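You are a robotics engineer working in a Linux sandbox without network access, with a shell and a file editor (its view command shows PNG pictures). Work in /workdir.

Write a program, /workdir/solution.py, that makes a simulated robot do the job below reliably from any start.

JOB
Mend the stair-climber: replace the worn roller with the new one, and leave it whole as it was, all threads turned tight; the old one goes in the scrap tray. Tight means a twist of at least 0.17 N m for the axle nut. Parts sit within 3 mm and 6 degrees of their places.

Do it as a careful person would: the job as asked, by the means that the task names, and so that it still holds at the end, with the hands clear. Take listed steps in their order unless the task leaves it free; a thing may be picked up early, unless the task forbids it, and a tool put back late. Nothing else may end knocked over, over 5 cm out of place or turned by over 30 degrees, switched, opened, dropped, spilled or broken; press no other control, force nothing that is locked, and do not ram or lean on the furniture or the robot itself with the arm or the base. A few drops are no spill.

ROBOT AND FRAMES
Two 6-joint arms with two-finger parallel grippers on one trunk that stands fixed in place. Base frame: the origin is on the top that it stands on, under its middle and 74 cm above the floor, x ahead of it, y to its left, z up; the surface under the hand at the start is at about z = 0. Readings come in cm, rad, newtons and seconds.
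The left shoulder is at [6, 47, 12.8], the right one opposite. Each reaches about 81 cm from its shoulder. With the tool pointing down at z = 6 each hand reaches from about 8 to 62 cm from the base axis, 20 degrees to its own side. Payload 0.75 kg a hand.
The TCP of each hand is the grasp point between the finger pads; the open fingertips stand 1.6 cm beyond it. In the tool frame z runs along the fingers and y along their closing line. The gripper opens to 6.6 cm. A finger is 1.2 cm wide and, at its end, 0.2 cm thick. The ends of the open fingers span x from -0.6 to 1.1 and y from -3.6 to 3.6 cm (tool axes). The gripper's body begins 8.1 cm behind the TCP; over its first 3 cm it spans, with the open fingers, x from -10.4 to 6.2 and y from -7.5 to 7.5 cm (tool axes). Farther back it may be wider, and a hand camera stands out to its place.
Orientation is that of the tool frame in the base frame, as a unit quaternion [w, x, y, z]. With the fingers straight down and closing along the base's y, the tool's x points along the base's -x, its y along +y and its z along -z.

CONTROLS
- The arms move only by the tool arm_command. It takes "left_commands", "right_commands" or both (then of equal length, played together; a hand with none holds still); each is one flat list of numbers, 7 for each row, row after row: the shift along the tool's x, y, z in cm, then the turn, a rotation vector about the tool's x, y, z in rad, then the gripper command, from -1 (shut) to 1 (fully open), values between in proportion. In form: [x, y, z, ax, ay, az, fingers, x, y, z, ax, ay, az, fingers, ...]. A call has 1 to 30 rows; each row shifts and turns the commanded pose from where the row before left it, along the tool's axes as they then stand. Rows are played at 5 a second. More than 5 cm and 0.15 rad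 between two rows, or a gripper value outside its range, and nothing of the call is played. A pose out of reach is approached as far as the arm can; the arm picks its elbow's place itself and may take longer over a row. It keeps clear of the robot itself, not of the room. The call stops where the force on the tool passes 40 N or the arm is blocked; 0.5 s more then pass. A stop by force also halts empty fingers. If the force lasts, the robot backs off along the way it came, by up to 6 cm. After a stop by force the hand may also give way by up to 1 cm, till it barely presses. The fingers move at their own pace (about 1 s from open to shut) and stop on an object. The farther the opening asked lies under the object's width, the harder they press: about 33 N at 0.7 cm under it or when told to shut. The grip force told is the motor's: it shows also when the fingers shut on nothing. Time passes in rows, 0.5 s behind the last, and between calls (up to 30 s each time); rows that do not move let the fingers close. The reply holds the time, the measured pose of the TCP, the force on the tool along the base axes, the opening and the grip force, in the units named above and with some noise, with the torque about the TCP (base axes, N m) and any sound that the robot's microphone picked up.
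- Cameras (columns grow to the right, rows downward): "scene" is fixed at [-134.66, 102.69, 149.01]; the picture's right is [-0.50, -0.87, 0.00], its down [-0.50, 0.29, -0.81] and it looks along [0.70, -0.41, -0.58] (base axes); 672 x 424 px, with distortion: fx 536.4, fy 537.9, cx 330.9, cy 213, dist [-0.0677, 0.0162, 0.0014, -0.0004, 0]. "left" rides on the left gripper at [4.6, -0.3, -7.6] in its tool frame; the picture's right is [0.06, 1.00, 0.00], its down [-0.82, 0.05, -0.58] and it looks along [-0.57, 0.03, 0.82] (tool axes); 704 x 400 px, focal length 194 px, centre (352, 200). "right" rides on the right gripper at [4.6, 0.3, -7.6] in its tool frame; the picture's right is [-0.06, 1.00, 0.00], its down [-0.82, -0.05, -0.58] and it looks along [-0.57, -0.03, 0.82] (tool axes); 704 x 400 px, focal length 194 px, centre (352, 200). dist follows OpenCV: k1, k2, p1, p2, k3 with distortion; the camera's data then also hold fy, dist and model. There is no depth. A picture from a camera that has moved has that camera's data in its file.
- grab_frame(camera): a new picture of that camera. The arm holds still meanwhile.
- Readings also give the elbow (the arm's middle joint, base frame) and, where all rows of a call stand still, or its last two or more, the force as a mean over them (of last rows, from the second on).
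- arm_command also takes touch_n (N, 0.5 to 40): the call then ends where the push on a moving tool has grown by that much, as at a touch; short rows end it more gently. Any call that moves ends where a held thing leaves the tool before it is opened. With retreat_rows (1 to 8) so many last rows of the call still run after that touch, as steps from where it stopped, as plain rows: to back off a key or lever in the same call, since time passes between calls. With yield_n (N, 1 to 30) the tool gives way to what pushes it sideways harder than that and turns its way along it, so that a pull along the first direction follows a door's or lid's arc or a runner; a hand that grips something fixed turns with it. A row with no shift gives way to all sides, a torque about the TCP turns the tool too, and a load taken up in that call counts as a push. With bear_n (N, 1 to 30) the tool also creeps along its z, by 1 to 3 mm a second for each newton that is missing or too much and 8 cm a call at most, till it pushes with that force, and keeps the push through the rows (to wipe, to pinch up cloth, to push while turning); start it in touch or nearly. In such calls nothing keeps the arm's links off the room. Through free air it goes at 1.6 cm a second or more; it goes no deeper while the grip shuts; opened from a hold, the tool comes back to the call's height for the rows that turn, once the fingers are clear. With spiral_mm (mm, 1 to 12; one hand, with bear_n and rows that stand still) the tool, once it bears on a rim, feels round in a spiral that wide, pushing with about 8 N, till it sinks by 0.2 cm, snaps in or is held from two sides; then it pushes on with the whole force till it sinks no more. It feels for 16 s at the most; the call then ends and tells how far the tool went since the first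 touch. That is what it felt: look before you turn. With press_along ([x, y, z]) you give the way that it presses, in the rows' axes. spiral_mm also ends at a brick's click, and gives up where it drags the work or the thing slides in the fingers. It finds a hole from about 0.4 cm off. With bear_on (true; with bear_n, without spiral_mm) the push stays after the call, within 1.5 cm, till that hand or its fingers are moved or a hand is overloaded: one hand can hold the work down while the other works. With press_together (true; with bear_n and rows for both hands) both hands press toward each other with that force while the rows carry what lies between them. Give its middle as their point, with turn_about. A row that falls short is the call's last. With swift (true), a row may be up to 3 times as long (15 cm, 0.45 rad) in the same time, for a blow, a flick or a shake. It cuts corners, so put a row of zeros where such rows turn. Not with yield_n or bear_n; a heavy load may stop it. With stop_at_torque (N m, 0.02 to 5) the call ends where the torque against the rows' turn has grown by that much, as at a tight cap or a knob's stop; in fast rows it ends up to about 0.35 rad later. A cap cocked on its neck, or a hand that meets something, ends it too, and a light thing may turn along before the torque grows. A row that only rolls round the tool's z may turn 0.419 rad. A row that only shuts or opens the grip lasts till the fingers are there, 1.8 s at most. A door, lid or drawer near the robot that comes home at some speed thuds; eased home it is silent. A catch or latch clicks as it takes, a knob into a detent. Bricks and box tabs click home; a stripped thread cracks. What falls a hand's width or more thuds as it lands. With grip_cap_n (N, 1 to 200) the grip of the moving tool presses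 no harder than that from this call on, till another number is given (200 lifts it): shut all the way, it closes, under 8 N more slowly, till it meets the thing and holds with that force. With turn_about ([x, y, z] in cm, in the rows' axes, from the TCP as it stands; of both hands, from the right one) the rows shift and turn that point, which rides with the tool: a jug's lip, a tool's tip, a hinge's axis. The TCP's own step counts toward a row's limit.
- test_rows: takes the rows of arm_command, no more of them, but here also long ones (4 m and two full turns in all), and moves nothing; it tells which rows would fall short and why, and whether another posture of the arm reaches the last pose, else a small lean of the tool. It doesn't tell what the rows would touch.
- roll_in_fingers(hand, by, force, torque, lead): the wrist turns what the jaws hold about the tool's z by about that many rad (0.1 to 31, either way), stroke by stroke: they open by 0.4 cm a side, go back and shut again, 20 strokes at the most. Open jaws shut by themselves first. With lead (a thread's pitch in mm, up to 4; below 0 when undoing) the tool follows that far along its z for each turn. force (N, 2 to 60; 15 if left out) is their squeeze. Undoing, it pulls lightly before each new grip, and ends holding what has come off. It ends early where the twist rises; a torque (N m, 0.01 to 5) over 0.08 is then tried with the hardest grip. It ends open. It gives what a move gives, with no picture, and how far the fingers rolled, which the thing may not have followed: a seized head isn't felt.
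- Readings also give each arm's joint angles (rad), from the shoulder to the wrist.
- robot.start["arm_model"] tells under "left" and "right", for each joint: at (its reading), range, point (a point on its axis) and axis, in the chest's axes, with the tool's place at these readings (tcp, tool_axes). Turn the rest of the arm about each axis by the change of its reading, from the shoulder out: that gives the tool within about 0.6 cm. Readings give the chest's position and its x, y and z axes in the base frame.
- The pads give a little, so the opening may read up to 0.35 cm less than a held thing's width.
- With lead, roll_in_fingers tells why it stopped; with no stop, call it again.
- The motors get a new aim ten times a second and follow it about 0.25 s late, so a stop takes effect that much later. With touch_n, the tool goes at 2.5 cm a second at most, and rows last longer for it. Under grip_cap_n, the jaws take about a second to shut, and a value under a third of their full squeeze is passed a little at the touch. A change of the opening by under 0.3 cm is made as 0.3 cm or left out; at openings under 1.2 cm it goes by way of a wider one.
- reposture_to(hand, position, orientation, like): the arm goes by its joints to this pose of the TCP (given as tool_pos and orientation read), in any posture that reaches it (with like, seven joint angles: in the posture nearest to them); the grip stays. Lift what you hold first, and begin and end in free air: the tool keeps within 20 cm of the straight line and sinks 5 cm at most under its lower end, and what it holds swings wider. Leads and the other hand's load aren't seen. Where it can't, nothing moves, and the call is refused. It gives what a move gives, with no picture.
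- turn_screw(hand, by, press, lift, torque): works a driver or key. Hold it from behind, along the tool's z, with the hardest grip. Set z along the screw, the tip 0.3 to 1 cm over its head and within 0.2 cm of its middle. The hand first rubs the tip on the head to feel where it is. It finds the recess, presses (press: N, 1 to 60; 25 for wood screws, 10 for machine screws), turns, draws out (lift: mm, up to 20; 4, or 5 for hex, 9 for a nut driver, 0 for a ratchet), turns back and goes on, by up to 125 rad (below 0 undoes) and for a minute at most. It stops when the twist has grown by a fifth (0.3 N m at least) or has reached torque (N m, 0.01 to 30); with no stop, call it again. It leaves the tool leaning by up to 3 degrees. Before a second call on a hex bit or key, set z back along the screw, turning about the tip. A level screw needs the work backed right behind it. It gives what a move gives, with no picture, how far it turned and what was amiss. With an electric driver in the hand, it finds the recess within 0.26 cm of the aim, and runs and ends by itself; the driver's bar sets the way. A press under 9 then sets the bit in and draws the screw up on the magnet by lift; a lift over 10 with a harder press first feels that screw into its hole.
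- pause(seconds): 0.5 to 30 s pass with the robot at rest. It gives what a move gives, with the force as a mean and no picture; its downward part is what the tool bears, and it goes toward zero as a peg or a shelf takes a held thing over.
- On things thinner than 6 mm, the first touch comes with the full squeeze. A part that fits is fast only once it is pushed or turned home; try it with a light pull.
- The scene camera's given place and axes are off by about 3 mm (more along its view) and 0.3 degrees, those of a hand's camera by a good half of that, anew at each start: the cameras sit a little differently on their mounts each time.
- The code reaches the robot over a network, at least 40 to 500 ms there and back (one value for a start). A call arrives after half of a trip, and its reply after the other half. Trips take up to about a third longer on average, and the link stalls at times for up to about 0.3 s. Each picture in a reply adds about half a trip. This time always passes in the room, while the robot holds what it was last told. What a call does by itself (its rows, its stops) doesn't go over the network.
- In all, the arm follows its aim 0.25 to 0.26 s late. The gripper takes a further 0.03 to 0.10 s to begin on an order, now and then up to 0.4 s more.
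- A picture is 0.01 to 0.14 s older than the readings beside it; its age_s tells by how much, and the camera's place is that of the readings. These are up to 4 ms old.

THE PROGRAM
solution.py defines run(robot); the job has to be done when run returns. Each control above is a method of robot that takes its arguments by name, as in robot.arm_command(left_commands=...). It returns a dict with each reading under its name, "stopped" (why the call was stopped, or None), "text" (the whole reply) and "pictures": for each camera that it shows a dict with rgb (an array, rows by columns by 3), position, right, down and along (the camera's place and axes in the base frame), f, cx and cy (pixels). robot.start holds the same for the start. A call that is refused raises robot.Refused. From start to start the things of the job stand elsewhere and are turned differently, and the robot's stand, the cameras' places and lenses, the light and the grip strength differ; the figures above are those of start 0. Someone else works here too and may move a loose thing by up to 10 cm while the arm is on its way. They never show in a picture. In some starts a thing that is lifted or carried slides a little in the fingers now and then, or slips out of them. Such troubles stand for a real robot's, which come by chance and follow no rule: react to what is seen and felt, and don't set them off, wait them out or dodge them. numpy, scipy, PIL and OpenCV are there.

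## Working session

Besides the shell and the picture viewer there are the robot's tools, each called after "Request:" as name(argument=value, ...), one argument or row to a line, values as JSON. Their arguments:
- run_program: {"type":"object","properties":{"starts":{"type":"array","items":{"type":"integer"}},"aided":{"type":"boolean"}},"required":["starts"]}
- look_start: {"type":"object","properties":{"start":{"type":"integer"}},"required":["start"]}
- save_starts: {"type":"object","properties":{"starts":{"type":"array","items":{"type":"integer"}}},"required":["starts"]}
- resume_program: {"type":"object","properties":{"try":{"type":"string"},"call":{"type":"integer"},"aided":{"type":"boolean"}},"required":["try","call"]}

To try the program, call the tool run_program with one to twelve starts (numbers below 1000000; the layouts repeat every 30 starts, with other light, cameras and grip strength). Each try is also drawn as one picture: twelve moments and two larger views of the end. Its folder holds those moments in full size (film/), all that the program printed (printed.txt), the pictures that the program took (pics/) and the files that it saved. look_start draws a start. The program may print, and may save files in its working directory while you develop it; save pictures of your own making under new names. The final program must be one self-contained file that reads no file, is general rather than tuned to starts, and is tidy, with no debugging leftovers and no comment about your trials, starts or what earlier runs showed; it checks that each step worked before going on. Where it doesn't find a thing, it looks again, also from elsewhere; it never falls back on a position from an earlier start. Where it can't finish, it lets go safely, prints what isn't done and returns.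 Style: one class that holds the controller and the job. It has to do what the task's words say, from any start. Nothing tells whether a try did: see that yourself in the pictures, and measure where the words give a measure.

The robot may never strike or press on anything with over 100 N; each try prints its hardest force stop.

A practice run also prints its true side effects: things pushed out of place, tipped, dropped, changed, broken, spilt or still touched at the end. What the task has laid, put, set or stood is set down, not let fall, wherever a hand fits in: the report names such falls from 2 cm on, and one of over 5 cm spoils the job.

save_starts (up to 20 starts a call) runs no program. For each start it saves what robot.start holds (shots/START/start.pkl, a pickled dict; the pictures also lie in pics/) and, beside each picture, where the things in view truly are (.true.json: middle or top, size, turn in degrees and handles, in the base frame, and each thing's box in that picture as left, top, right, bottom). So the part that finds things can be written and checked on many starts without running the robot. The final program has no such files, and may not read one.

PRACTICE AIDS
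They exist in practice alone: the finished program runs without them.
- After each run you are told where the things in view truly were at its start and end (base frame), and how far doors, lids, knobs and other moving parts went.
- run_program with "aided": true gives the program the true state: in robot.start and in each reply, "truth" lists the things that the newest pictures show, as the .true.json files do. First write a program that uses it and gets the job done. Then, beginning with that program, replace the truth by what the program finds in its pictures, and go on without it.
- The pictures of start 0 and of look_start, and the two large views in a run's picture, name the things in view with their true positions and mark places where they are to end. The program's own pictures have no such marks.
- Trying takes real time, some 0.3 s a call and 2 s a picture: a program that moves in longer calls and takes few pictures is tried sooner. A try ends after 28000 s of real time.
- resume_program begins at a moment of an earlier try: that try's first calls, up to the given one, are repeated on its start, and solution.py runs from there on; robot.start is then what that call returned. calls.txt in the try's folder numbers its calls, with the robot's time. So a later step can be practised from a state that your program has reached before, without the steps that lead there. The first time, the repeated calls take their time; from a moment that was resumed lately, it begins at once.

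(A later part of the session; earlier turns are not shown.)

```bash
cd /workdir && sed -n 1,520p dev/main.py
```

```text
"""Mend the stair-climber: swap its worn roller for the new one and build it up again.

The right hand does the work. Its camera matches a model of the climber to the edges in each picture; that
tells where the hand truly is, and from many such sightings the arm's own errors are learnt. Lengths are in
cm, angles in rad and poses are 4 x 4 matrices. A part's own frame lies in the middle of its underside.
"""
import re
from functools import partial
from types import SimpleNamespace as Data

import cv2
import numpy as np
from scipy import ndimage
from scipy.spatial import cKDTree
from scipy.spatial.transform import Rotation

JOINTS = [0, 1, 3, 4, 5, 6]                                     # the readings' joints that move
SLACK = np.array([3.0, 15.0, 7.0, 4.0, 4.0, 4.5]) * 1e-3        # how far friction lets each trail its aim
STIFFNESS = np.array([50, 120, 200, 50, 40, 10])                # N m per rad
TIP = 1.6                                                       # from the TCP to the fingertips
OPEN = 6.6
SAFE = 15.0                                                     # height of the TCP that clears the climber
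THREAD = 34.5                                                   # a nut's way from tight to free
TWIST = 0.29                                                    # N m for the nuts, well above the 0.17 asked
WOOD = np.array([1.16, 1.0, 0.7])                               # the table's hue under neutral light

# seat: height of the underside on the climber; hold: height of the fingertips over the underside;
# pin: top of what the part slides on; edge: where that pin first fills the part's bore.
PARTS = {
    "cap": Data(seat=9.3, radius=1.4, height=1.8, hold=0.4, pin=10.15, edge=10.15, colour="red"),
    "collar": Data(seat=8.2, radius=1.52, height=1.0, hold=0.35, pin=10.15, edge=10.15, colour="pale"),
    "nut": Data(seat=7.2, radius=1.18, height=1.6, hold=0.6, pin=7.8, edge=7.8, colour="yellow"),
    "plate": Data(seat=6.7, radius=1.66, height=1.5, hold=0.75, pin=10.15, edge=10.15, colour="blue"),
    "spacer": Data(seat=5.7, radius=1.05, height=1.0, hold=0.25, pin=7.8, edge=6.7, colour="brass"),
    "roller": Data(seat=3.7, radius=2.78, height=2.0, hold=0.5, pin=7.8, edge=6.7, colour="orange"),
    "worn": Data(seat=3.7, radius=2.78, height=2.0, hold=0.5, pin=7.8, edge=6.7, colour="grey"),
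}
TAKE_OFF = ["cap", "collar", "nut0", "nut1", "nut2", "plate", "spacer", "worn"]
PUT_ON = ["roller", "spacer", "plate", "nut0", "nut1", "nut2", "collar", "cap"]
AXLES = [5.2 * np.array([np.cos(a), np.sin(a)]) for a in np.radians([0, 120, 240])]
TRAY = Data(length=8.5, width=6.0, height=3.0, floor=0.4)       # half its length and width
CELL = 0.5
TABLE = np.stack(np.meshgrid(np.arange(-14, 52, CELL), np.arange(-56, 42, CELL), [0.0], indexing="ij"), -1)[:, :, 0]
LOOKOUTS = [((20, -9, 26), 1.0), ((19, -22, 26), 0.0), ((15, -18, 26), 3.0), ((15, -2, 22), -0.2),
            ((27, -30, 29), 0.3), ((26, -8, 24), 1.8), ((12, -12, 24), 1.4), ((27, -36, 24), 1.9),
            ((7, -22, 22), 1.6)]
WAYPOINTS = [(18, -17, SAFE), (16, -4, SAFE), (13, -27, SAFE)]
MAST = [(5, 4), (3.3, 10), (1.7, 14), (1.7, 19), (1.7, 24), (1.7, 29), (1.7, 40)]       # radius at each height


def frame(position=(0, 0, 0), turn=(0, 0, 0)):
    pose = np.eye(4)
    pose[:3, :3] = Rotation.from_rotvec(turn).as_matrix()
    pose[:3, 3] = position
    return pose


def frame_of(position, axes):
    return frame(position, Rotation.from_matrix(np.transpose(axes)).as_rotvec())


def turn_of(pose):
    return Rotation.from_matrix(pose[:3, :3]).as_rotvec()


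def yaw_of(pose):
    return np.arctan2(pose[1, 0], pose[0, 0])


def wrap(angle):
    return (angle + np.pi) % (2 * np.pi) - np.pi


def inv(pose):
    return np.linalg.inv(pose)


def apply(pose, points):
    return np.asarray(points) @ pose[:3, :3].T + pose[:3, 3]


def gap(goal, pose):
    return np.r_[goal[:3, 3] - pose[:3, 3], turn_of(goal @ inv(pose))]


def apart(a, b):
    """Distance seen from above."""
    return np.linalg.norm(np.asarray(a)[..., :2] - np.asarray(b)[..., :2], axis=-1)


def raised(pose, rise):
    return frame((0, 0, rise)) @ pose


def downward(position, yaw, lean=0.0):
    """Tool pose with the fingers down and the camera looking along yaw; they point that way by the lean."""
    return frame(position, (0, 0, yaw)) @ np.diag([-1.0, 1.0, -1.0, 1.0]) @ frame(turn=(0, -lean, 0))


def ramp(x, low, high):
    return np.clip((x - low) / (high - low), 0, 1)


def disc(radius):
    steps = np.arange(-int(radius), int(radius) + 1)
    return np.hypot(steps, steps[:, None]) <= radius


def lathe(profile, centre=(0, 0), sides=40):
    a = np.arange(sides) * 2 * np.pi / sides
    return np.vstack([np.c_[centre[0] + r * np.cos(a), centre[1] + r * np.sin(a), np.full(sides, z)]
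                      for r, z in profile])


def box(x, y, z):
    return np.array([[a, b, c] for a in x for b in y for c in z], float)


def placed(pose, shapes):
    return [(apply(pose, cloud), colour, solid) for cloud, colour, solid in shapes]


def kind_of(name):
    return name.rstrip("012")


def likeness(colour, rgb):
    """How far each pixel is of that colour, from 0 to 1; None for "any"."""
    r, g, b = rgb[..., 0], rgb[..., 1], rgb[..., 2]
    top = np.maximum(np.maximum(r, g), b) + 8
    warm, gold = (r - g) / top, (g - b) / top
    rules = {
        "red": lambda: ramp(warm, 0.25, 0.45) * ramp(gold, 0.16, 0.06),
        "ruddy": lambda: ramp(warm, 0.22, 0.38) * ramp(gold, 0.34, 0.24),
        "orange": lambda: ramp(warm, 0.16, 0.28) * ramp(gold, 0.06, 0.16),
        "yellow": lambda: np.maximum(ramp(gold, 0.3, 0.44) * ramp(warm, 0.32, 0.22),
                                     0.7 * ramp(np.minimum(r, g), 244, 252)),
        "brass": lambda: ramp(warm + gold, 0.45, 0.65) * ramp(warm, 0.42, 0.32),
        "pale": lambda: ramp(abs(warm + gold), 0.28, 0.1) * ramp(top, 50, 90),
        "grey": lambda: ramp(abs(warm + gold), 0.33, 0.22) * ramp(top, 252, 235),
        "blue": lambda: ramp(warm + gold, 0.1, -0.15),
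        "dark": lambda: ramp(top, 150, 70),
        "wood": lambda: (ramp(gold, 0.08, 0.14) * ramp(gold, 0.38, 0.32) * ramp(warm, 0.26, 0.2) * ramp(top, 70, 90)),
    }
    return rules[colour]() if colour in rules else None


class Mender:
    """The arm's controller, its sight and the job. A step that goes wrong raises RuntimeError."""

    def __init__(self, robot):
        self.robot, self.reading, self.rested = robot, robot.start, True
        self.site = self.worn = self.tray = self.bare = self.plate_place = self.held = None
        self.walls = self.mast = np.vstack([lathe([(r, z)], (-0.15 * z, 0), 16) for r, z in MAST])
        self.berth = 1.0                    # the robot refuses poses close to its mast
        self.cap_is_fast = True
        self.star = np.eye(4)               # the star has some play on its stand, which is at self.site
        self.mounted = set(TAKE_OFF)
        self.tight = {"nut0", "nut1", "nut2"}
        self.thread = dict.fromkeys(self.tight, THREAD)     # how far each nut is turned on
        self.loose = {}                     # poses of the parts on the table
        self.wood = 1e4 * WOOD              # sum of the table's pixels seen so far
        self.use_arm("left")

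    # ---------------------------------------------------------------- kinematics

    def use_arm(self, hand):
        start = self.robot.start
        model = start["arm_model"][hand]
        chest = frame_of(start["chest position"], start["chest axes"])
        axes = np.array(model["axis"])[JOINTS] @ chest[:3, :3].T
        self.hand, self.opening = hand, OPEN
        self.chain = Data(at=np.array(model["at"])[JOINTS], limits=np.array(model["range"])[JOINTS],
                          points=apply(chest, np.array(model["point"])[JOINTS]),
                          axes=axes / np.linalg.norm(axes, axis=1, keepdims=True),
                          tool=chest @ frame_of(model["tcp"], model["tool_axes"]))
        self.errors, self.fix, self.sightings = np.zeros(8), np.eye(4), []
        self.way, self.bias = np.zeros(6), np.zeros(6)
        self.q = self.read_joints(start)
        self.command = self.q.copy()
        picture = start["pictures"][hand]
        camera = frame_of(picture["position"], [picture[k] for k in ("right", "down", "along")])
        self.given_mount = self.mount = inv(self.forward(self.q)[0]) @ camera

    def forward(self, q):
        """The tool's pose as the robot reckons it, and its Jacobian."""
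        chain = self.chain
        turns = Rotation.from_rotvec(chain.axes * (q - chain.at)[:, None]).as_matrix()
        pose, points, axes = np.eye(4), [], []
        for turn, point, axis in zip(turns, chain.points, chain.axes):
            points.append(apply(pose, point))
            axes.append(pose[:3, :3] @ axis)
            step = np.eye(4)
            step[:3, :3], step[:3, 3] = turn, point - turn @ point
            pose = pose @ step
        pose = pose @ chain.tool
        return pose, np.vstack([np.cross(axes, pose[:3, 3] - points).T, np.transpose(axes)])

    def modelled(self, q, errors):
        """The same with six joint offsets and the sag of shoulder and elbow."""
        jacobian = self.forward(q)[1]
        q = q + errors[:6]
        q[1:3] -= errors[6:] * jacobian[2, 1:3] / 35
        return self.forward(q)

    def tool_pose(self, q=None):
        return self.fix @ self.modelled(self.q if q is None else q, self.errors)[0]

    def solve(self, goal, q):
        """Joint angles for this pose near q, or None. All but the wrist's roll are within their ranges."""
        goal, (low, high) = inv(self.fix) @ goal, self.chain.limits.T
        for _ in range(25):
            pose, jacobian = self.modelled(q, self.errors)
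            step = np.linalg.lstsq(jacobian, gap(goal, pose), rcond=None)[0]
            q = q + step * min(1, 0.4 / max(abs(step).max(), 1e-9))
            if abs(step).max() < 5e-5:
                return q if ((q > low + 0.05) & (q < high - 0.05))[:5].all() else None
        return None

    def bearing(self, point):
        """The direction from the shoulder: the yaw at which the wrist is not rolled."""
        x, y, _ = point - self.chain.points[0]
        return np.arctan2(y, x)

    def posture(self, goal):
        """Joint angles for this pose with the elbow up, or None."""
        bearing = self.bearing(goal[:3, 3])
        q = self.solve(goal, np.array([bearing, 0, 1.5, 0, 1.5, bearing - yaw_of(goal) + np.pi]))
        return None if q is None or abs(wrap(q[5])) > 3.03 else np.r_[q[:5], wrap(q[5])]

    def reaches(self, goal):
        q = self.posture(goal)
        return q is not None and q[2] > 0.35 and abs(q[5]) < 2.9

    def read_joints(self, reading):
        """The joint angles, made finer by the tool's pose in the same reading."""
        q = np.array(reading[self.hand + "_joint angles"])[JOINTS]
        pose, jacobian = self.forward(q)
        told = frame(reading[self.hand + "_tool_pos"],
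                     Rotation.from_quat(np.roll(reading[self.hand + "_orientation"], -1)).as_rotvec())
        weight = 1 / np.array([0.012] * 3 + [8e-4] * 3)
        rows = np.vstack([np.eye(6) / 8e-4, jacobian * weight[:, None]])
        return q + np.linalg.lstsq(rows, np.r_[np.zeros(6), gap(told, pose) * weight], rcond=None)[0]

    # -------------------------------------------------------------------- motion

    def width(self):
        return self.reading[self.hand + "_width"]

    def row(self, shift=(0, 0, 0), turn=(0, 0, 0)):
        return [float(v) for v in (*shift, *turn, 2 * self.opening / OPEN - 1)]

    def send(self, rows, **options):
        """Plays rows. A stop is a trouble unless an option asked for it."""
        self.rested = not any(rows[-1][:6])
        for k in range(0, len(rows), 30):
            self.reading = self.robot.arm_command(**{self.hand + "_commands": sum(rows[k:k + 30], [])}, **options)
            self.q = self.read_joints(self.reading)
            text = self.reading["text"]
            for sound in re.findall("snap|click|pop", "".join(re.findall("heard:.*", text))):
                self.cap_is_fast = sound != "pop"
            if self.reading["stopped"] or "out of reach" in text:
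                self.command, self.way = self.q + self.bias, np.zeros(6)
                self.berth += 0.4 * ("robot's body" in text)
                if options and self.reading["stopped"]:
                    return
                raise RuntimeError((self.reading["stopped"] or "the arm fell short").split(" (the")[0])

    def play(self, commands=(), rest=1):
        """Leads the arm's aim through these joint angles."""
        rows, last = [], self.forward(self.command)[0]
        for command in commands:
            pose = self.forward(command)[0]
            step = inv(last) @ pose
            turn = turn_of(step)
            count = int(max(np.linalg.norm(step[:3, 3]) / 4.8, np.linalg.norm(turn) / 0.145)) + 1
            rows += [self.row(apply(frame(turn=-turn * k / count), step[:3, 3] / count), turn / count)
                     for k in range(count)]
            last, self.command = pose, command
        self.send(rows + [self.row()] * rest)

    def jaws(self, opening):
        self.opening = min(opening, OPEN)
        self.play(rest=2)

    def roll(self, angle, **options):
        """Turns the wrist alone to this angle."""
        turn = angle - self.command[5]
        count = int(abs(turn) / 0.41) + 1
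        self.command = np.r_[self.command[:5], angle]
        self.send([self.row(turn=(0, 0, turn / count))] * count, **options)

    def route(self, q, goals, pace):
        """Joint angles from q along straight ways through these poses, with the wrist rolling as its range allows."""
        path = [q]
        for goal in goals:
            start, roll, end = self.tool_pose(path[-1]), path[-1][5], self.posture(goal)
            if end is None:
                raise RuntimeError("a pose is out of reach")
            shift, turn = np.split(gap(goal, start), 2)
            count = int(max(np.linalg.norm(shift) / pace, np.linalg.norm(turn) / 0.135, abs(end[5] - roll) / 0.135)) + 1
            for share in np.r_[np.arange(1, count), count - 0.2, count] / count:
                pose = frame(turn=turn * share) @ start
                pose[:3, 3] = start[:3, 3] + shift * share
                q = self.solve(pose, q)
                if q is None:
                    raise RuntimeError("a way is out of reach")
                path.append(np.r_[q[:5], roll + share * (end[5] - roll)])
            q = path[-1]
        return path[1:]

    def move(self, *goals, pace=3.0, rest=1, free=True):
        """Goes through these poses, with each joint's aim ahead of it by its friction."""
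        commands, lead, turning, moved = [], self.command - self.q, self.q.copy(), np.zeros(6, bool)
        for q in self.route(self.q, goals, pace):
            going = abs(q - turning) > 0.003
            self.way[going] = np.sign(q - turning)[going]
            turning[going], moved = q[going], moved | going
            lead = np.where(going, self.bias + self.way * SLACK, lead)
            commands.append(q + lead)
        self.play(commands, rest)
        if np.linalg.norm(gap(goals[-1], self.tool_pose()) * [1, 1, 1, 15, 15, 15]) > 3:
            self.relax()
            raise RuntimeError("the hand has not followed")
        if free:
            self.bias[moved] += 0.5 * (self.command - self.q - self.way * SLACK - self.bias)[moved]

    def above(self, pose, height):
        """The same pose at this height, drawn in toward the shoulder as far as reach demands."""
        bearing = self.bearing(pose[:3, 3])
        poses = [frame((-draw * np.cos(bearing), -draw * np.sin(bearing), height - pose[2, 3])) @ pose
                 for draw in range(8)]
        return next((high for high in poses if (q := self.posture(high)) is not None and q[2] > 0.3), poses[0])

    def rise(self, height=SAFE, pace=3.0):
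        here = self.tool_pose()
        if here[2, 3] < height - 0.6:
            self.move(self.above(here, height), pace=pace, rest=0, free=False)

    def squeeze(self, goals):
        """How much room is wanting, summed along the way through these poses."""
        load = apply(self.held.pose, self.points(self.shapes(self.held.name))) if self.held else np.zeros((0, 3))
        try:
            path = self.route(self.q, goals, 3.0)
        except RuntimeError:
            return np.inf
        return sum(max(3 - self.room(self.tool_pose(q), self.width(), self.walls, load), 0) ** 2 for q in path)

    def travel(self, goal):
        """Goes up, across above the climber and down; by way of an open place where the straight way is tight."""
        self.rise()
        self.fix = np.eye(4)
        way = [self.above(goal, SAFE) if goal[2, 3] < SAFE - 0.5 else goal]
        if self.squeeze(way) > 1 and self.posture(way[0]) is not None:
            rolls = self.q[5], self.posture(way[0])[5]
            detours = [[downward(point, self.bearing(point) - roll) for roll in rolls] + way for point in WAYPOINTS]
            way = min([way] + detours, key=lambda goals: self.squeeze(goals) + 0.4 * len(goals))
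        self.move(*way, *([] if way[-1] is goal else [goal]), rest=2)

    def glide(self, goal):
        """Comes down on a pose in short steps, each of which makes up for the miss of the last."""
        if self.tool_pose()[2, 3] > goal[2, 3] + 1.4:
            self.move(raised(goal, 0.9), pace=0.6, rest=0)
        for _ in range(8):
            left = self.tool_pose()[2, 3] - goal[2, 3]
            if left < 0.1:
                return
            q = self.solve(raised(goal, max(left - 0.5, 0.35 * left)), self.q)
            if q is None or self.command[1] - self.q[1] - self.bias[1] > 2.2 * SLACK[1]:
                break
            step = q - self.q
            if step[1] > 0.002:
                step[1] += 0.8 * (1 - self.way[1]) * SLACK[1]
                self.way[1] = 1
            self.play([self.command + 0.6 * step, self.command + step], rest=0)
        if left > 0.25:
            raise RuntimeError("the hand does not get down")

    def offset(self, goal):
        """The fingertips' way to the goal, outward, sideways and up, and what each joint does to it."""
        pose, tip = self.tool_pose(), np.array([0, 0, TIP])
        jacobian = self.forward(self.q)[1]
        jacobian = jacobian[:3] + np.cross(jacobian[3:].T, pose[:3, :3] @ tip).T
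        side = jacobian[:, 0] / np.linalg.norm(jacobian[:, 0])
        axes = np.array([np.cross(side, (0, 0, 1)), side, (0, 0, 1)])
        return axes @ (apply(goal, tip) - apply(pose, tip)), axes @ jacobian

    def settle(self, goal, within):
        """Nudges the fingertips over the goal with the wrist, which leaves their height alone."""
        for gain in np.linspace(1, 0.4, 7):
            miss, jacobian = self.offset(goal)
            if np.hypot(*miss[:2]) < within / np.sqrt(gain):
                return
            step = np.zeros(6)
            for axis, joint in ((0, 4), (1, 3)):
                if abs(miss[axis]) > 0.6 * within:
                    step[joint] = 0.8 * miss[axis] / jacobian[axis, joint]
            way = np.where(step, np.sign(step), self.way)
            step += 0.5 * gain * (way - self.way) * SLACK
            self.way = way
            self.play([self.command + gain * step])

    def heave(self, rise):
        """Raises or lowers the hand by the shoulder alone, which is straight; tells how far it went."""
        command, before = self.command.copy(), self.tool_pose()[2, 3]
        self.way[1] = -np.sign(rise)
        command[1] = self.q[1] + self.bias[1] + self.way[1] * SLACK[1] + rise / self.forward(self.q)[1][2, 1]
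        self.play([(self.command + command) / 2, command], rest=2)
        return self.tool_pose()[2, 3] - before

    def lift(self, rise):
        """Raises the hand a little, pulling with a few newtons at most."""
        goal = self.tool_pose()[2, 3] + rise
        self.heave(rise)
        for _ in range(4):
            left = goal - self.tool_pose()[2, 3]
            if left < 0.1:
                return
            self.play([self.command + np.eye(6)[1] * left / self.forward(self.q)[1][2, 1]], rest=2)

    def touch_down(self, most):
        """Lowers the hand till what it holds rests on something; tells whether it did."""
        floor = self.tool_pose()[2, 3] - most
        while self.tool_pose()[2, 3] > floor:
            if self.heave(-0.35) > -0.12 and self.heave(-0.5) > -0.15:
                return True
        return False

    def relax(self):
        """Takes all push out of the arm, so that it stays put when the fingers let go."""
        self.way = np.zeros(6)
        self.play([self.q + self.bias], rest=0)

    def push(self, force):
        """What to add to the aim for a downward force."""
        return -force * self.forward(self.q)[1][2] / 100 / STIFFNESS

    # --------------------------------------------------------------------- sight

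    def snap(self):
        if not self.rested:
            self.play()
        picture = self.robot.grab_frame(camera=self.hand)["pictures"][self.hand]
        view = Data(image=self.balance(picture["rgb"]), f=picture["f"], q=self.q, width=self.width(),
                    centre=np.array([picture["cx"], picture["cy"]]) - 0.5, camera=self.tool_pose() @ self.mount)
        self.mask_fingers(view)
        return view

    def balance(self, rgb):
        """Takes the colour cast out of a picture by the hue of the table; white stays white."""
        pixels = rgb[::4, ::4].reshape(-1, 3).astype(float)
        r, g, b = pixels.T
        wood = (r > 120) & (r < 235) & (g > 0.7 * r) & (g < 0.95 * r) & (b > 0.58 * g) & (b < 0.8 * g)
        self.wood = self.wood + pixels[wood].sum(0)
        gains = np.minimum(WOOD * self.wood[1] / self.wood, 1.07)
        channels = [np.interp(rgb[..., k], (0, 232, 255), (0, 232 * gains[k], 255)) for k in range(3)]
        return np.dstack(channels).astype(np.float32)

    @staticmethod
    def project(view, points):
        return points[..., :2] / np.maximum(points[..., 2:], 0.3) * view.f + view.centre

    def sample(self, view, picture, points):
        """The picture's values at these points of the room, and which of them are in sight."""
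        points = apply(inv(view.camera), points)
        u, v = np.moveaxis(np.round(np.clip(self.project(view, points), -9, 9999)).astype(int), -1, 0)
        rows, columns = view.mask.shape
        seen = (points[..., 2] > 1) & (u >= 0) & (u < columns) & (v >= 0) & (v < rows)
        u, v = u * seen, v * seen
        return picture[v, u], seen & (view.mask[v, u] == 0)

    def cover(self, view, mask, points, rim):
        pixels = np.round(np.clip(self.project(view, points), -3000, 3000) * 8).astype(np.int32)
        hull = cv2.convexHull(pixels)
        cv2.fillConvexPoly(mask, hull, 1, shift=3)
        cv2.polylines(mask, [hull], True, 1, rim, shift=3)

    def hide(self, view, shapes, pose):
        for cloud, _, solid in shapes:
            if solid:
                self.cover(view, view.mask, apply(inv(view.camera) @ pose, cloud), 5)

    def mask_fingers(self, view):
        view.mask = np.zeros(view.image.shape[:2], np.uint8)
        blade = [(0.75, 0.13, 1.89), (0.75, 0.23, 1.89), (-0.29, 0.13, 1.89), (-1.6, 0.1, -5.7),
                 (1.85, 1.65, -2.9), (1.5, 0.1, -5.7), (1.0, 3.0, -5.7)]
        root = [(1.75, 1.5, -2.4), (2.0, 4.5, -2.6), (1.0, 7.0, -4.0), (-1.0, 7.0, -6.0), (-1.6, 0.1, -6.0)]
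        for side in (-1, 1):
            for piece in (blade, root):
                points = (np.array(piece) + (0, view.width / 2, 0)) * (1, side, 1)
                self.cover(view, view.mask, apply(inv(self.mount), points), 4)

    def outline(self, view, points):
        """Evenly spaced points on a convex body's outline, and the outward directions there."""
        pixels = self.project(view, points)
        hull = cv2.convexHull(pixels.astype(np.float32), returnPoints=False)[:, 0]
        hull = np.r_[hull, hull[0]]
        sides = np.diff(pixels[hull], axis=0)
        lengths = np.maximum(np.hypot(*sides.T), 1e-6)
        ends = np.r_[0, np.cumsum(lengths)]
        count = int(np.clip(ends[-1] / 2.5, 8, 400))
        along = (np.arange(count) + 0.5) * ends[-1] / count
        k = np.searchsorted(ends, along) - 1
        share, a, b = (along - ends[k]) / lengths[k], points[hull[k]], points[hull[k + 1]]
        share = share * a[:, 2] / (share * a[:, 2] + (1 - share) * b[:, 2])
        return a + share[:, None] * (b - a), (sides / lengths[:, None])[k][:, ::-1] * (1, -1)

    def visible(self, view, shapes, pose):
        """The pieces of these shapes' outlines that nothing hides."""
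        mask, eye, found = view.mask.copy(), inv(pose)[:3, 3], []
        rows, columns = mask.shape
        depth = [(-round(cloud[:, 2].min(), 2), apart(cloud.mean(0), eye)) for cloud, _, _ in shapes]
        for k in sorted(range(len(shapes)), key=depth.__getitem__):
            cloud, colour, solid = shapes[k]
            points = apply(pose, cloud)
            if points[:, 2].min() < 1:
                continue
            if colour:
                samples, normals = self.outline(view, points)
                u, v = np.round(self.project(view, samples)).astype(int).T
```

```bash
cd /workdir && sed -n 520,1010p dev/main.py
```

```text
                u, v = np.round(self.project(view, samples)).astype(int).T
                seen = (u > 2) & (u < columns - 3) & (v > 2) & (v < rows - 3)
                seen[seen] = mask[v[seen], u[seen]] == 0
                if seen.any():
                    found.append((colour, samples[seen], normals[seen], np.full(seen.sum(), k)))
            if solid:
                self.cover(view, mask, points, 3)
        return found

    @staticmethod
    def find_edges(view, pixels, normals, colour, reach):
        """How far out from each pixel the colour ends ("-colour": begins), and how clearly."""
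        steps = np.arange(-reach - 2, reach + 2.01, 0.5)
        strip = 0
        for side in (-0.8, 0, 0.8):
            grid = (pixels + side * normals[:, ::-1] * (1, -1))[:, None] + steps[None, :, None] * normals[:, None]
            strip = strip + cv2.remap(view.image, grid.astype(np.float32), None, cv2.INTER_LINEAR,
                                      borderMode=cv2.BORDER_REPLICATE) / 3
        slope, steps = np.linalg.norm(strip[:, 2:] - strip[:, :-2], axis=-1), steps[1:-1]
        response = np.minimum(slope / (0.25 * strip.mean(-1)[:, 1:-1] + 12), 1.5)
        alike = likeness(colour.lstrip("-"), strip)
        if alike is not None:
            alike = np.pad(-alike if colour[0] == "-" else alike, ((0, 0), (2, 2)), "edge")
            response *= np.clip(alike[:, :-6] - alike[:, 6:], 0, 1)
        response *= np.exp(-0.5 * (steps / (reach + 1)) ** 2)
        response[:, :3] = response[:, -3:] = 0
        each, peak = np.arange(len(pixels)), response.argmax(1)
        strength = response[each, peak]
        window = np.clip(peak[:, None] + np.arange(-2, 3), 0, len(steps) - 1)
        peak = window[each, slope[each[:, None], window].argmax(1)]
        window = np.clip(peak[:, None] + np.arange(-2, 3), 0, len(steps) - 1)
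        mass = slope[each[:, None], window]
        mass = np.maximum(mass - 0.4 * mass.max(1, keepdims=True), 0) + 1e-6
        return (mass * steps[window]).sum(1) / mass.sum(1), ramp(strength, 0.1, 0.5)

    def fit(self, view, shapes, prior, spread, reaches=(6, 4, 2, 2), riders=()):
        """Moves the shapes from the prior pose till their outlines lie on the picture's edges.

        spread is how far the prior may be off along and about its axes. Riders move along, but may also
        shift a little in the plane. The result's share is how much of the outline was found.
        """
        prior = inv(view.camera) @ prior
        pose, shift = prior, np.eye(4)
        stiffness = np.diag(1 / np.array([*spread, 0.04, 0.04, 0.012]) ** 2)
        for reach in reaches:
            found = self.visible(view, shapes + placed(shift, riders), pose)
            if not found:
                return Data(pose=view.camera @ pose, shift=shift, share=0.0, count=0)
            edges = [self.find_edges(view, self.project(view, s), n, colour, reach) for colour, s, n, _ in found]
            offsets, strength = (np.concatenate([e[k] for e in edges]) for k in (0, 1))
            samples, normals, owner = (np.concatenate([f[k] for f in found]) for k in (1, 2, 3))
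            hits = self.project(view, samples) + normals * offsets[:, None]
            own, rides = apply(inv(pose), samples), owner >= len(shapes)
            for k in range(6):
                points = apply(pose, own)
                miss = ((hits - self.project(view, points)) * normals).sum(1)
                slope = np.c_[normals, -(normals * points[:, :2]).sum(1) / points[:, 2]] * view.f / points[:, 2:]
                slope = slope @ pose[:3, :3]
                jacobian = np.c_[slope, np.cross(own, slope)]
                jacobian = np.c_[jacobian, jacobian[:, [0, 1, 5]] * rides[:, None]]
                weight = strength / (1 + (miss / max(0.7, reach * 0.6 ** k)) ** 2) ** 2
                drift = inv(prior) @ pose
                drift = np.r_[drift[:3, 3], turn_of(drift), shift[:2, 3], yaw_of(shift)]
                step = np.linalg.solve((jacobian.T * weight) @ jacobian + stiffness,
                                       (jacobian.T * weight) @ miss - stiffness @ drift)
                nudge = frame((*step[6:8], 0), (0, 0, step[8]))
                pose, shift, own[rides] = pose @ frame(step[:3], step[3:6]), nudge @ shift, apply(nudge, own[rides])
        good = (abs(miss) < 1.0) & (strength > 0.2)
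        return Data(pose=view.camera @ pose, shift=shift, share=good.mean(), count=int(good.sum()))

    def calibrate_mount(self, view):
        """Finds how the camera truly sits from the edges of the fingers."""
        lines = (((0.75, 0.23, 1.894), (1.531, 1.34, -1.5), 24), ((-0.288, 0.13, 1.894), (0.75, 0.13, 1.894), 7),
                 ((-1.302, 0.13, -4.0), (-0.288, 0.13, 1.894), 40))

        def drawn(x):
            mount = frame(x[:3]) @ self.given_mount @ frame(turn=x[3:])
            pixels, normals = [], []
            for side in (-1, 1):
                for a, b, count in lines:
                    points = (np.linspace(a, b, count + 4)[2:-2] + (0, view.width / 2, 0)) * (1, side, 1)
                    line = self.project(view, apply(inv(mount), points))
                    along = (line[-1] - line[0]) / np.linalg.norm(line[-1] - line[0])
                    pixels.append(line)
                    normals.append(np.tile(side * along[::-1] * (1, -1), (count, 1)))
            return mount, np.vstack(pixels), np.vstack(normals)

        x, stiffness = np.zeros(6), np.diag(1 / np.array([0.17] * 3 + [0.003] * 3) ** 2)
        for reach in (14, 14, 10, 6, 3, 3, 2):
            _, pixels, normals = drawn(x)
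            miss, strength = self.find_edges(view, pixels, normals, "dark", reach)
            weight = 2 * strength / (1 + (miss * 3 / reach) ** 2) ** 2
            jacobian = np.array([((drawn(x + d * 1e-3)[1] - pixels) * normals).sum(1) / 1e-3 for d in np.eye(6)]).T
            x = x + np.linalg.solve((jacobian.T * weight) @ jacobian + stiffness,
                                    (jacobian.T * weight) @ miss - stiffness @ x)
        self.mount = drawn(x)[0]
        view.camera = self.tool_pose() @ self.mount
        self.mask_fingers(view)
        return weight.mean() > 0.6

    # -------------------------------------------------------------------- shapes
    # A shape is a convex cloud of points, the colour of its outline (None: not looked for) and whether it
    # hides what is behind it.

    @staticmethod
    def shapes(name):
        kind = kind_of(name)
        if kind == "tray":
            corners = box((1 - TRAY.length, TRAY.length - 1), (1 - TRAY.width, TRAY.width - 1), (0,))
            return [(np.vstack([lathe([(0.7, 0), (1, TRAY.height - 0.2)], c, 12) for c in corners]), "ruddy", True)]
        if kind in ("roller", "worn"):
            tyre = lathe([(2.59, 0), (2.78, 0.47), (2.78, 1.53), (2.59, 2.0)])
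            bore = (lathe([(0.63, 2.0)]), "any", False)
            if kind == "worn":
                return [(tyre, "any", True), bore]
            return [(tyre, "orange", True), (lathe([(1.93, 1.9)]), "-orange", False), bore]
        if kind == "nut":
            return [(lathe([(1.18, 0.3), (1.18, 1.55), (1.13, 1.6)]), "yellow", True),
                    (lathe([(0.31, 1.6)], sides=20), "-yellow", False)]
        if kind == "cap":
            return [(lathe([(1.4, 0), (1.4, 1.43), (1.03, 1.7), (0.3, 1.8)]), "ruddy", True)]
        if kind in ("collar", "spacer"):
            radius = PARTS[kind].radius
            return [(lathe([(radius, 0), (radius, 1.0)]), "any", True), (lathe([(0.68, 1.0)]), "any", False)]
        arms = [np.vstack([lathe([(1.31, 0), (1.31, 0.5)], centre) for centre in (axle, (0, 0))]) for axle in AXLES]
        return [(lathe([(1.95, 0.02), (1.95, 0.5)]), None, True), (lathe([(1.66, 0.5), (1.66, 1.5)]), "any", True),
                (lathe([(0.68, 1.5)]), "any", False), *((arm, "blue", True) for arm in arms)]

    def seat(self, name):
        """A part's place in the frame of the climber's stand."""
        kind = kind_of(name)
        if kind in ("cap", "collar"):
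            return frame((0, 0, PARTS[kind].seat))
        centre = (0, 0) if kind == "plate" else AXLES[self.worn if kind == name else int(name[-1])]
        return self.star @ frame((*centre, PARTS[kind].seat))

    def climber(self):
        """The shapes of the stand, and of the star with what is on it now."""
        stand = [(box((-5.43, 5.43), (-5.43, 5.43), (0, 0.68)), "blue", True)]
        star = [(lathe([(1.2, 3.6), (1.2, 6.7)]), "any", True)]
        if "cap" not in self.mounted:
            foot = 9.21 if "collar" in self.mounted else 8.21 if "plate" in self.mounted else 6.71
            stand.append((lathe([(0.58, foot), (0.58, 10.0), (0.43, 10.15)]), "any", True))
        names = sorted(self.mounted)
        for k, axle in enumerate(AXLES):
            star.append((np.vstack([lathe([(1.3, 3.0), (1.3, 3.55)], c) for c in (axle, (0, 0))]), "any", True))
            if k != self.worn:
                names += [f"roller{k}", f"spacer{k}"]
            elif not self.mounted & {"worn", "roller"}:
                star += [(lathe([(0.93, 3.6), (0.93, 3.7)], axle), "-blue", True),
                         (lathe([(0.6, 3.71), (0.6, 6.6)], axle), "any", True)]
            elif "spacer" not in self.mounted:
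                star.append((lathe([(0.6, 5.71), (0.6, 6.6)], axle), "any", True))
            if f"nut{k}" not in self.mounted:
                foot = 7.21 if "plate" in self.mounted else 6.71
                star.append((lathe([(0.3, foot), (0.3, 7.72), (0.22, 7.8)], axle), "any", True))
        star = placed(self.star, star)
        for name in names:
            shapes = placed(self.seat(name), self.shapes(name))
            if kind_of(name) in ("plate", "collar", "spacer"):      # these have play of their own
                shapes = [(cloud, None, solid) for cloud, _, solid in shapes]
            (stand if name == "cap" else star).extend(shapes)
        return stand, star

    # ------------------------------------------------------------ finding things

    def sight(self, view, reaches=(6, 4, 2, 2), learn=False, guess=None):
        """Corrects the hand's pose by where the climber is seen; tells whether it was."""
        stand, star = self.climber()
        fit = self.fit(view, stand, self.site if guess is None else guess, [1, 1, 1, 0.1, 0.1, 0.1], reaches, star)
        if fit.share < 0.45 or fit.count < 70:
            return False
        camera = inv(fit.pose) @ view.camera
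        if learn and fit.count > 150:
            self.sightings.append((view.q, camera @ inv(self.mount)))
            self.learn_errors()
        view.camera, self.star = self.site @ camera, fit.shift @ self.star
        self.fix = view.camera @ inv(self.mount) @ inv(self.modelled(view.q, self.errors)[0])
        return True

    def learn_errors(self):
        """Fits the arm's errors and the climber's place to all sightings."""
        spread = np.r_[[0.05] * 6, 0.02, 0.02, 3, 3, 0.1]

        def misses(x):
            site = self.site @ frame((*x[8:10], 0), (0, 0, x[10]))
            gaps = [gap(site @ seen, self.modelled(q, x[:8])[0]) for q, seen in self.sightings]
            return np.r_[(np.array(gaps) / ([0.08] * 3 + [0.005] * 3)).ravel(), x / spread], site

        x = np.r_[self.errors, 0, 0, 0]
        for _ in range(2):
            miss = misses(x)[0]
            jacobian = np.array([(misses(x + d * 1e-4)[0] - miss) / 1e-4 for d in np.eye(11)]).T
            x -= np.linalg.lstsq(jacobian, miss, rcond=None)[0]
        self.errors, self.site = x[:8], misses(x)[1]

    def find_climber(self, view):
        """Tries each red spot as the cap, with the nuts and rollers at every turn around it."""
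        alike = {c: cv2.blur(likeness(c, view.image), (3, 3)) for c in ("red", "yellow", "orange", "blue")}
        red = ((alike["red"] > 0.5) & (view.mask == 0)).astype(np.uint8)
        _, _, sizes, centres = cv2.connectedComponentsWithStats(red)
        corners = box((-4.6, 4.6), (-4.6, 4.6), (0.68,))
        nuts = [lathe([(0.7, 8.8)], axle, 6) for axle in AXLES]
        tyres = [lathe([(2.4, 5.6)], axle, 12) for axle in AXLES]

        def share(colour, points):
            values, seen = self.sample(view, alike[colour], points)
            return (values * seen).mean()

        guesses, eye = [], view.camera[:3, 3]
        for size, centre in zip(sizes[1:, 4], centres[1:]):
            ray = view.camera[:3, :3] @ (*(centre - view.centre) / view.f, 1)
            depth = (10.4 - eye[2]) / min(ray[2], -0.05)
            if not 0.3 < size / (np.pi * (1.4 * view.f / depth) ** 2) < 3:
                continue
            for yaw in np.radians(np.arange(-180, 180, 6)):
                site = frame((eye + depth * ray) * (1, 1, 0), (0, 0, yaw))
                orange = [share("orange", apply(site, tyre)) for tyre in tyres]
                score = (sum(share("yellow", apply(site, nut)) for nut in nuts) + sum(orange) - 2 * min(orange)
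                         + share("blue", apply(site, corners)))
                guesses.append((score, site, int(np.argmin(orange))))
        best = None
        for score, site, self.worn in sorted(guesses, key=lambda guess: -guess[0])[:8]:
            fit = self.fit(view, sum(self.climber(), []), site, [1, 1, 1, 0.1, 0.1, 0.1], (8, 5, 3, 2))
            if score > 1.5 and fit.share > 0.55 and (best is None or fit.count > best[0].count):
                best = fit, site, self.worn
        if best is None:
            return False
        fit, self.site, self.worn = best
        self.sightings = []
        return self.sight(view, (3, 2), learn=True, guess=fit.pose)

    def votes(self, views, colour, height):
        """For each cell of the table, how many views see it, and how many of them in this colour."""
        sightings = hits = 0
        for view in views:
            alike, seen = self.sample(view, cv2.blur(likeness(colour, view.image), (3, 3)), TABLE + (0, 0, height))
            seen &= apart(TABLE, view.camera[:3, 3]) < 1.6 * view.camera[2, 3]
            sightings, hits = sightings + seen, hits + (seen & (alike > 0.5))
        return sightings, hits

    def map_table(self, views):
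        sightings, hits = self.votes(views, "wood", 0)
        self.bare = ndimage.binary_opening(hits > 0.25 * sightings, disc(3))

    def raise_walls(self):
        """Takes what is not bare table to rise as steeply as the leaflet, which faces the robot."""
        small = (apart(TABLE, self.site[:3, 3]) < 9.5) | (apart(TABLE, (0, 0)) < 7) | self.on_tray(TABLE, 1.5)
        blocked = ~ndimage.binary_closing(np.pad(self.bare | small, 3), disc(3))[3:-3, 3:-3]
        behind = np.cumsum(blocked & (TABLE[..., 0] > self.site[0, 3] + 8), axis=0)
        depth = np.maximum(ndimage.distance_transform_edt(blocked), ndimage.maximum_filter1d(behind, 11)) * CELL
        cells = np.dstack([TABLE[..., :2], 2.7 * depth])
        self.walls = np.vstack([cells[::2, ::2][((depth > 0) & (depth < 11))[::2, ::2]], self.mast])

    def on_tray(self, points, margin):
        points = abs(apply(inv(self.tray), points))
        return (points[..., 0] < TRAY.length + margin) & (points[..., 1] < TRAY.width + margin)

    def find_tray(self, views):
        sightings, hits = self.votes(views, "red", 1.5)
        patches, count = ndimage.label(ndimage.binary_opening(hits > 0.4 * sightings, disc(2)))
        for k in range(1, count + 1):
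            cells = TABLE[patches == k]
            centre, sides, turn = cv2.minAreaRect(cells[:, :2].astype(np.float32))
            if max(sides) < 12 or min(sides) < 8:
                continue
            guess = frame((*centre, 0), (0, 0, np.radians(turn + 90 * (sides[1] > sides[0]))))
            fits = [self.fit_tray(view, guess) for view in views]
            fit = max(fits, key=lambda fit: fit.count * (fit.share > 0.5))
            if fit.share > 0.5 and fit.count > 40:
                self.tray = fit.pose
                return True
        return False

    def fit_tray(self, view, guess):
        return self.fit(view, self.shapes("tray"), guess, [2, 2, 0.15, 0.005, 0.005, 0.2], (16, 10, 6, 3, 2))

    def fit_loose(self, view, name, guess):
        """Fits a part that lies about there; the share is 0 where it does not lie at that height."""
        fit = self.fit(view, self.shapes(name), guess, [1, 1, 0.12, 0.01, 0.01, 0.15], (12, 8, 4, 2, 2))
        fit.share *= fit.count >= 12 and abs(fit.pose[2, 3] - guess[2, 3]) < 0.5
        fit.pose = frame(fit.pose[:3, 3], (0, 0, yaw_of(fit.pose)))
        return fit

    def search(self, view, name, least=0.65):
        """Looks for a part all over the table and the tray; gives the poses of what fits, the clearest first."""
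        part = PARTS[kind_of(name)]
        self.hide(view, sum(self.climber(), []), self.site)
        cells = np.dstack([cv2.resize(TABLE[..., k], None, fx=2, fy=2) for k in range(3)])
        cells[..., 2] = TRAY.floor * self.on_tray(cells, 0)
        alike, seen = self.sample(view, likeness(part.colour, view.image), cells + (0, 0, 0.8 * part.height))
        steps = np.arange(-20, 21) * CELL / 2
        radii = np.hypot(steps, steps[:, None])
        inner = (radii > 0.7 * part.radius) & (radii < 0.95 * part.radius)
        outer = (radii > 1.2 * part.radius + 0.3) & (radii < 1.2 * part.radius + 1)
        score = cv2.filter2D((alike * seen).astype(np.float32), -1, inner / inner.sum() - outer / outer.sum())
        peaks = (score == ndimage.maximum_filter(score, 9)) & (score > 0.35)
        open_ground = self.bare | self.on_tray(TABLE, 1) | (apart(TABLE, self.site[:3, 3]) < 9)
        others = [pose[:3, 3] for other, pose in self.loose.items() if other != name]
        yaw, found = yaw_of(self.loose.get(name, np.eye(4))), []
        for point, clearness in zip(cells[peaks], score[peaks]):
            around = abs(apart(TABLE, point) - part.radius - 1.5) < CELL
            if open_ground[around].mean() < 0.75 or any(apart(point, other) < 1.5 for other in others):
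                continue
            turns = (0, 0.35, -0.35, 0.7, -0.7, 1.05) if name == "plate" else (0,)
            fit = max((self.fit_loose(view, name, frame(point, (0, 0, yaw + turn))) for turn in turns),
                      key=lambda fit: fit.share)
            if fit.share > least:
                found.append((clearness * fit.share, fit.pose))
        return [pose for _, pose in sorted(found, key=lambda hit: -hit[0])]

    def locate(self, name):
        """Looks for a loose part from above where it last was, then from all around, and closer at what is unclear."""
        def over(pose, turn=0.0):
            return self.above(downward(pose[:3, 3], self.bearing(pose[:3, 3]) + turn), 18)

        poses = [over(self.loose[name], turn) for turn in (0, 2.2, -2.2)] if name in self.loose else []
        poses += [downward(*lookout) for lookout in LOOKOUTS]
        doubts = []
        self.jaws(OPEN)
        while poses:
            pose = poses.pop(0)
            if not self.reaches(pose) or self.room(pose, OPEN, self.walls) < 2:
                continue
            self.travel(pose)
            view = self.snap()
            if found := self.search(view, name):
                self.loose[name] = found[0]
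                return
            for doubt in self.search(view, name, 0.35)[:2]:
                if len(doubts) < 6 and all(apart(doubt[:3, 3], other[:3, 3]) > 3 for other in doubts):
                    doubts.append(doubt)
                    poses[:0] = [over(doubt), over(doubt, 1.5)]
        raise RuntimeError(f"the {name} is not to be seen")

    def on_pin(self, name):
        """Looks whether a part sits on its pin; tells how high over its seat, or None."""
        part = PARTS[kind_of(name)]
        self.mounted.discard(name)
        self.jaws(OPEN)
        self.travel(raised(self.grasp(name, self.site @ self.seat(name), self.seat_yaw(name)), 5))
        view = self.snap()
        self.sight(view)
        seat = self.site @ self.seat(name)
        fit = max((self.fit(view, self.shapes(name), raised(seat, height), [0.08, 0.08, 0.3, 0.08, 0.08, 0.05])
                   for height in np.arange(0, part.pin - part.seat + 0.3, 0.4)), key=lambda fit: fit.share)
        miss = (inv(seat) @ fit.pose)[:3, 3]
        if fit.share < 0.55 or np.hypot(*miss[:2]) > 0.4 or not self.shows_top(view, name, fit.pose):
            return None
        self.mounted.add(name)
        return max(miss[2], 0)

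    def look(self, learn=False):
        """Looks at the held part and at the climber beyond it."""
        view = self.snap()
        if self.held:
            self.look_in_hand(view)
        if not self.sight(view, learn=learn) and not self.sight(view, (12, 8, 4, 2, 2)):
            raise RuntimeError("the climber does not look as it should")
        return view

    def look_in_hand(self, view):
        shapes, tool = self.shapes(self.held.name), view.camera @ inv(self.mount)
        prior = tool @ self.held.pose
        fit = self.fit(view, shapes, prior, [0.3, 0.3, 0.1, 0.02, 0.02, 0.05])
        if fit.share < 0.75 or np.linalg.norm(gap(fit.pose, prior)[:3]) > 0.2:
            again = self.fit(view, shapes, prior, [0.5, 0.3, 0.4, 0.1, 0.1, 0.1], (14, 10, 6, 4, 2, 2))
            between = abs((inv(tool) @ again.pose)[1, 2:]) < (0.06, 0.15)
            fit = again if again.share > fit.share + 0.08 and between.all() else fit
        if fit.share < 0.4 or not self.gripping():
            raise RuntimeError(f"the {self.held.name} is not in the fingers as it was")
        self.held.pose = inv(tool) @ fit.pose
        self.hide(view, shapes, fit.pose)

    def gripping(self):
        return -0.45 < self.width() - 2 * PARTS[kind_of(self.held.name)].radius < 0.1

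    def lean(self):
        """How the hand leans when what it holds is level."""
        return -np.arcsin(self.held.pose[0, 2]) if self.held else 0.0

    def is_seated(self, view, name):
        seat = self.site @ self.seat(name)
        fit = self.fit(view, self.shapes(name), seat, [0.2, 0.2, 0.3, 0.03, 0.03, 0.03])
        miss = inv(seat) @ fit.pose
        return (fit.share > 0.45 and np.linalg.norm(miss[:3, 3]) < 0.42 and miss[2, 2] > np.cos(0.1)
                and self.shows_top(view, name, fit.pose))

    def shows_top(self, view, name, pose):
        """Tells the collar and the spacer by their colour from what lies under them, whose outline is alike."""
        if name not in ("collar", "spacer"):
            return True
        top, seen = self.sample(view, view.image, apply(pose, lathe([(0.77 * PARTS[name].radius, 1.0)])))
        if name == "spacer":
            return (likeness("brass", top) * seen).sum() > 0.3 * seen.sum()
        arms = np.vstack([lathe([(0.5, 7.2)], 0.57 * axle, 8) for axle in AXLES])
        plate, clear = self.sample(view, view.image, apply(self.site, arms))
        return seen.any() and clear.any() and np.median(top[seen]) > min(1.85 * np.median(plate[clear]), 235)

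    # ---------------------------------------------------------------------- room

    @staticmethod
    def room(pose, opening, obstacles, load=np.zeros((0, 3))):
        """The least distance of the hand and its load from obstacles, each given by a point on its top."""
        fingers = [(x, side * (opening / 2 + y), z) for side in (-1, 1) for x, y, z in
                   ((0.2, 0.2, 1.7), (0.2, 0.6, 0.3), (1.2, 0.9, -1), (-1, 0.9, -1), (1.8, 1.4, -2.8),
                    (-1.6, 1.4, -2.8), (2.2, 2, -4.5), (-2.2, 2, -4.5), (2.3, 2.2, -6.5), (-2.3, 2.2, -6.5))]
        body = [box((-2, 0, 2), np.linspace(-7.5, 7.5, 9), (-8.1,)), box((4, 6.2), (-1, 1), (-7.3,)),
                box(np.linspace(-10.4, -4, 5), (-2.8, -1, 1, 2.8), (-8.5,))]
        near = obstacles[apart(obstacles, pose[:3, 3]) < 18]
        between = apply(pose, np.vstack([fingers, *body, load]))[:, None] - near
        between[..., 2] = np.maximum(between[..., 2], 0)
        return np.sqrt((between ** 2).sum(-1).min(initial=100))

    @staticmethod
    def points(shapes):
        return np.vstack([cloud[::3] for cloud, _, _ in shapes])

    def obstacles(self, but=None):
        x, y = TRAY.length, TRAY.width
        rim = np.vstack([box(np.linspace(-x, x, 18), (-y, y), (TRAY.height,)),
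                         box((-x, x), np.linspace(-y, y, 13), (TRAY.height,))])
        shapes = placed(self.site, sum(self.climber(), []))
        for name, pose in self.loose.items():
            shapes += placed(pose, self.shapes(name)) if name != but else []
        return np.vstack([self.walls + (0, 0, 3), apply(self.tray, rim), self.points(shapes)])

    def choose_hold(self, name, point, obstacles, leans, wish=None):
        """The yaw near the wish and the first of these leans with room for the hand around a part, and that room."""
        bearing = self.bearing(point)
        wish = bearing if wish is None else wish
        opening = min(2 * PARTS[kind_of(name)].radius + 1.5, OPEN)
        beyond = frame((np.cos(bearing), np.sin(bearing), 2))
        best = Data(room=-np.inf)
        for lean in leans:
            choices = []
            for turn in np.radians(np.arange(-180, 180, 15)):
                pose = self.grasp(name, frame(point), wish + turn, lean)
                room = min(self.room(pose, opening, obstacles), self.room(pose, opening, self.mast) - self.berth)
                if abs(wrap(wish + turn - bearing)) < 2.7 and room > best.room + 0.2:
                    choices.append(Data(yaw=wish + turn, lean=lean, room=room, pose=pose,
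                                        cost=0.1 * abs(turn) - min(room, 2.5)))
            choices.sort(key=lambda choice: choice.cost)
            best = next((c for c in choices if self.reaches(beyond @ c.pose) and self.reaches(c.pose)), best)
            if best.room > 1.5:
                break
        return best

    def choose_place(self, name):
        """A bare place for setting a part down, with leeway all around, and the hand's yaw there."""
        def size(other):
            return 6.5 if other == "plate" else PARTS[kind_of(other)].radius

        taken = [(pose[:3, 3], size(other)) for other, pose in self.loose.items() if other != name]
        if name != "plate" and "plate" in self.mounted and self.plate_place is not None:
            taken.append((self.plate_place, size("plate")))
        free = ndimage.distance_transform_edt(self.bare & ~self.on_tray(TABLE, 0)) * CELL
        reach, away = apart(TABLE, self.chain.points[0]), apart(TABLE, self.site[:3, 3])
        margin = np.min([free - size(name) - 1.5, away - size(name) - 10.5, reach - 19, 52 - reach,
                         TABLE[..., 0] - size(name) + 1,
                         *(apart(TABLE, point) - radius - size(name) - 2.3 for point, radius in taken)], axis=0)
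        walls = self.walls[apart(self.walls, self.chain.points[0]) > 17]
        leeway = np.minimum(cKDTree(walls[:, :2]).query(TABLE[..., :2])[0], 57 - reach)
        cost = 0.5 * away - 3 * np.minimum(margin, 1.5) - 1.5 * np.minimum(leeway, 15)
        obstacles = self.obstacles(but=name)
        for point in TABLE[margin > 0][np.argsort(cost[margin > 0])][:900:3]:
            hold = self.choose_hold(name, point, obstacles, [self.lean()])
            if hold.room > 1.8:
                return point, hold.yaw
        raise RuntimeError(f"there is no room for the {name}")

    def stroke_range(self, point):
        """The longest range of the wrist in which the hand can turn at this point."""
        angles = np.arange(-2.85, 2.9, 0.15)
        clear = [self.room(downward(point, self.bearing(point) - a), 3.4, self.walls) > 1.8 for a in angles]
        runs, count = ndimage.label(clear)
        if not count:
            raise RuntimeError("there is no room to turn the nut")
        best = angles[runs == 1 + np.argmax(np.bincount(runs)[1:])]
        return best[0], best[-1]

    # -------------------------------------------------------------------- survey

    def survey(self, _):
        """Finds the climber, learns the arm's errors around it and maps the table."""
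        if self.hand == "left":
            self.move(downward((24, 47, 26), 0))
            self.use_arm("right")
        for lookout in LOOKOUTS:
            self.travel(downward(*lookout))
            view = self.snap()
```

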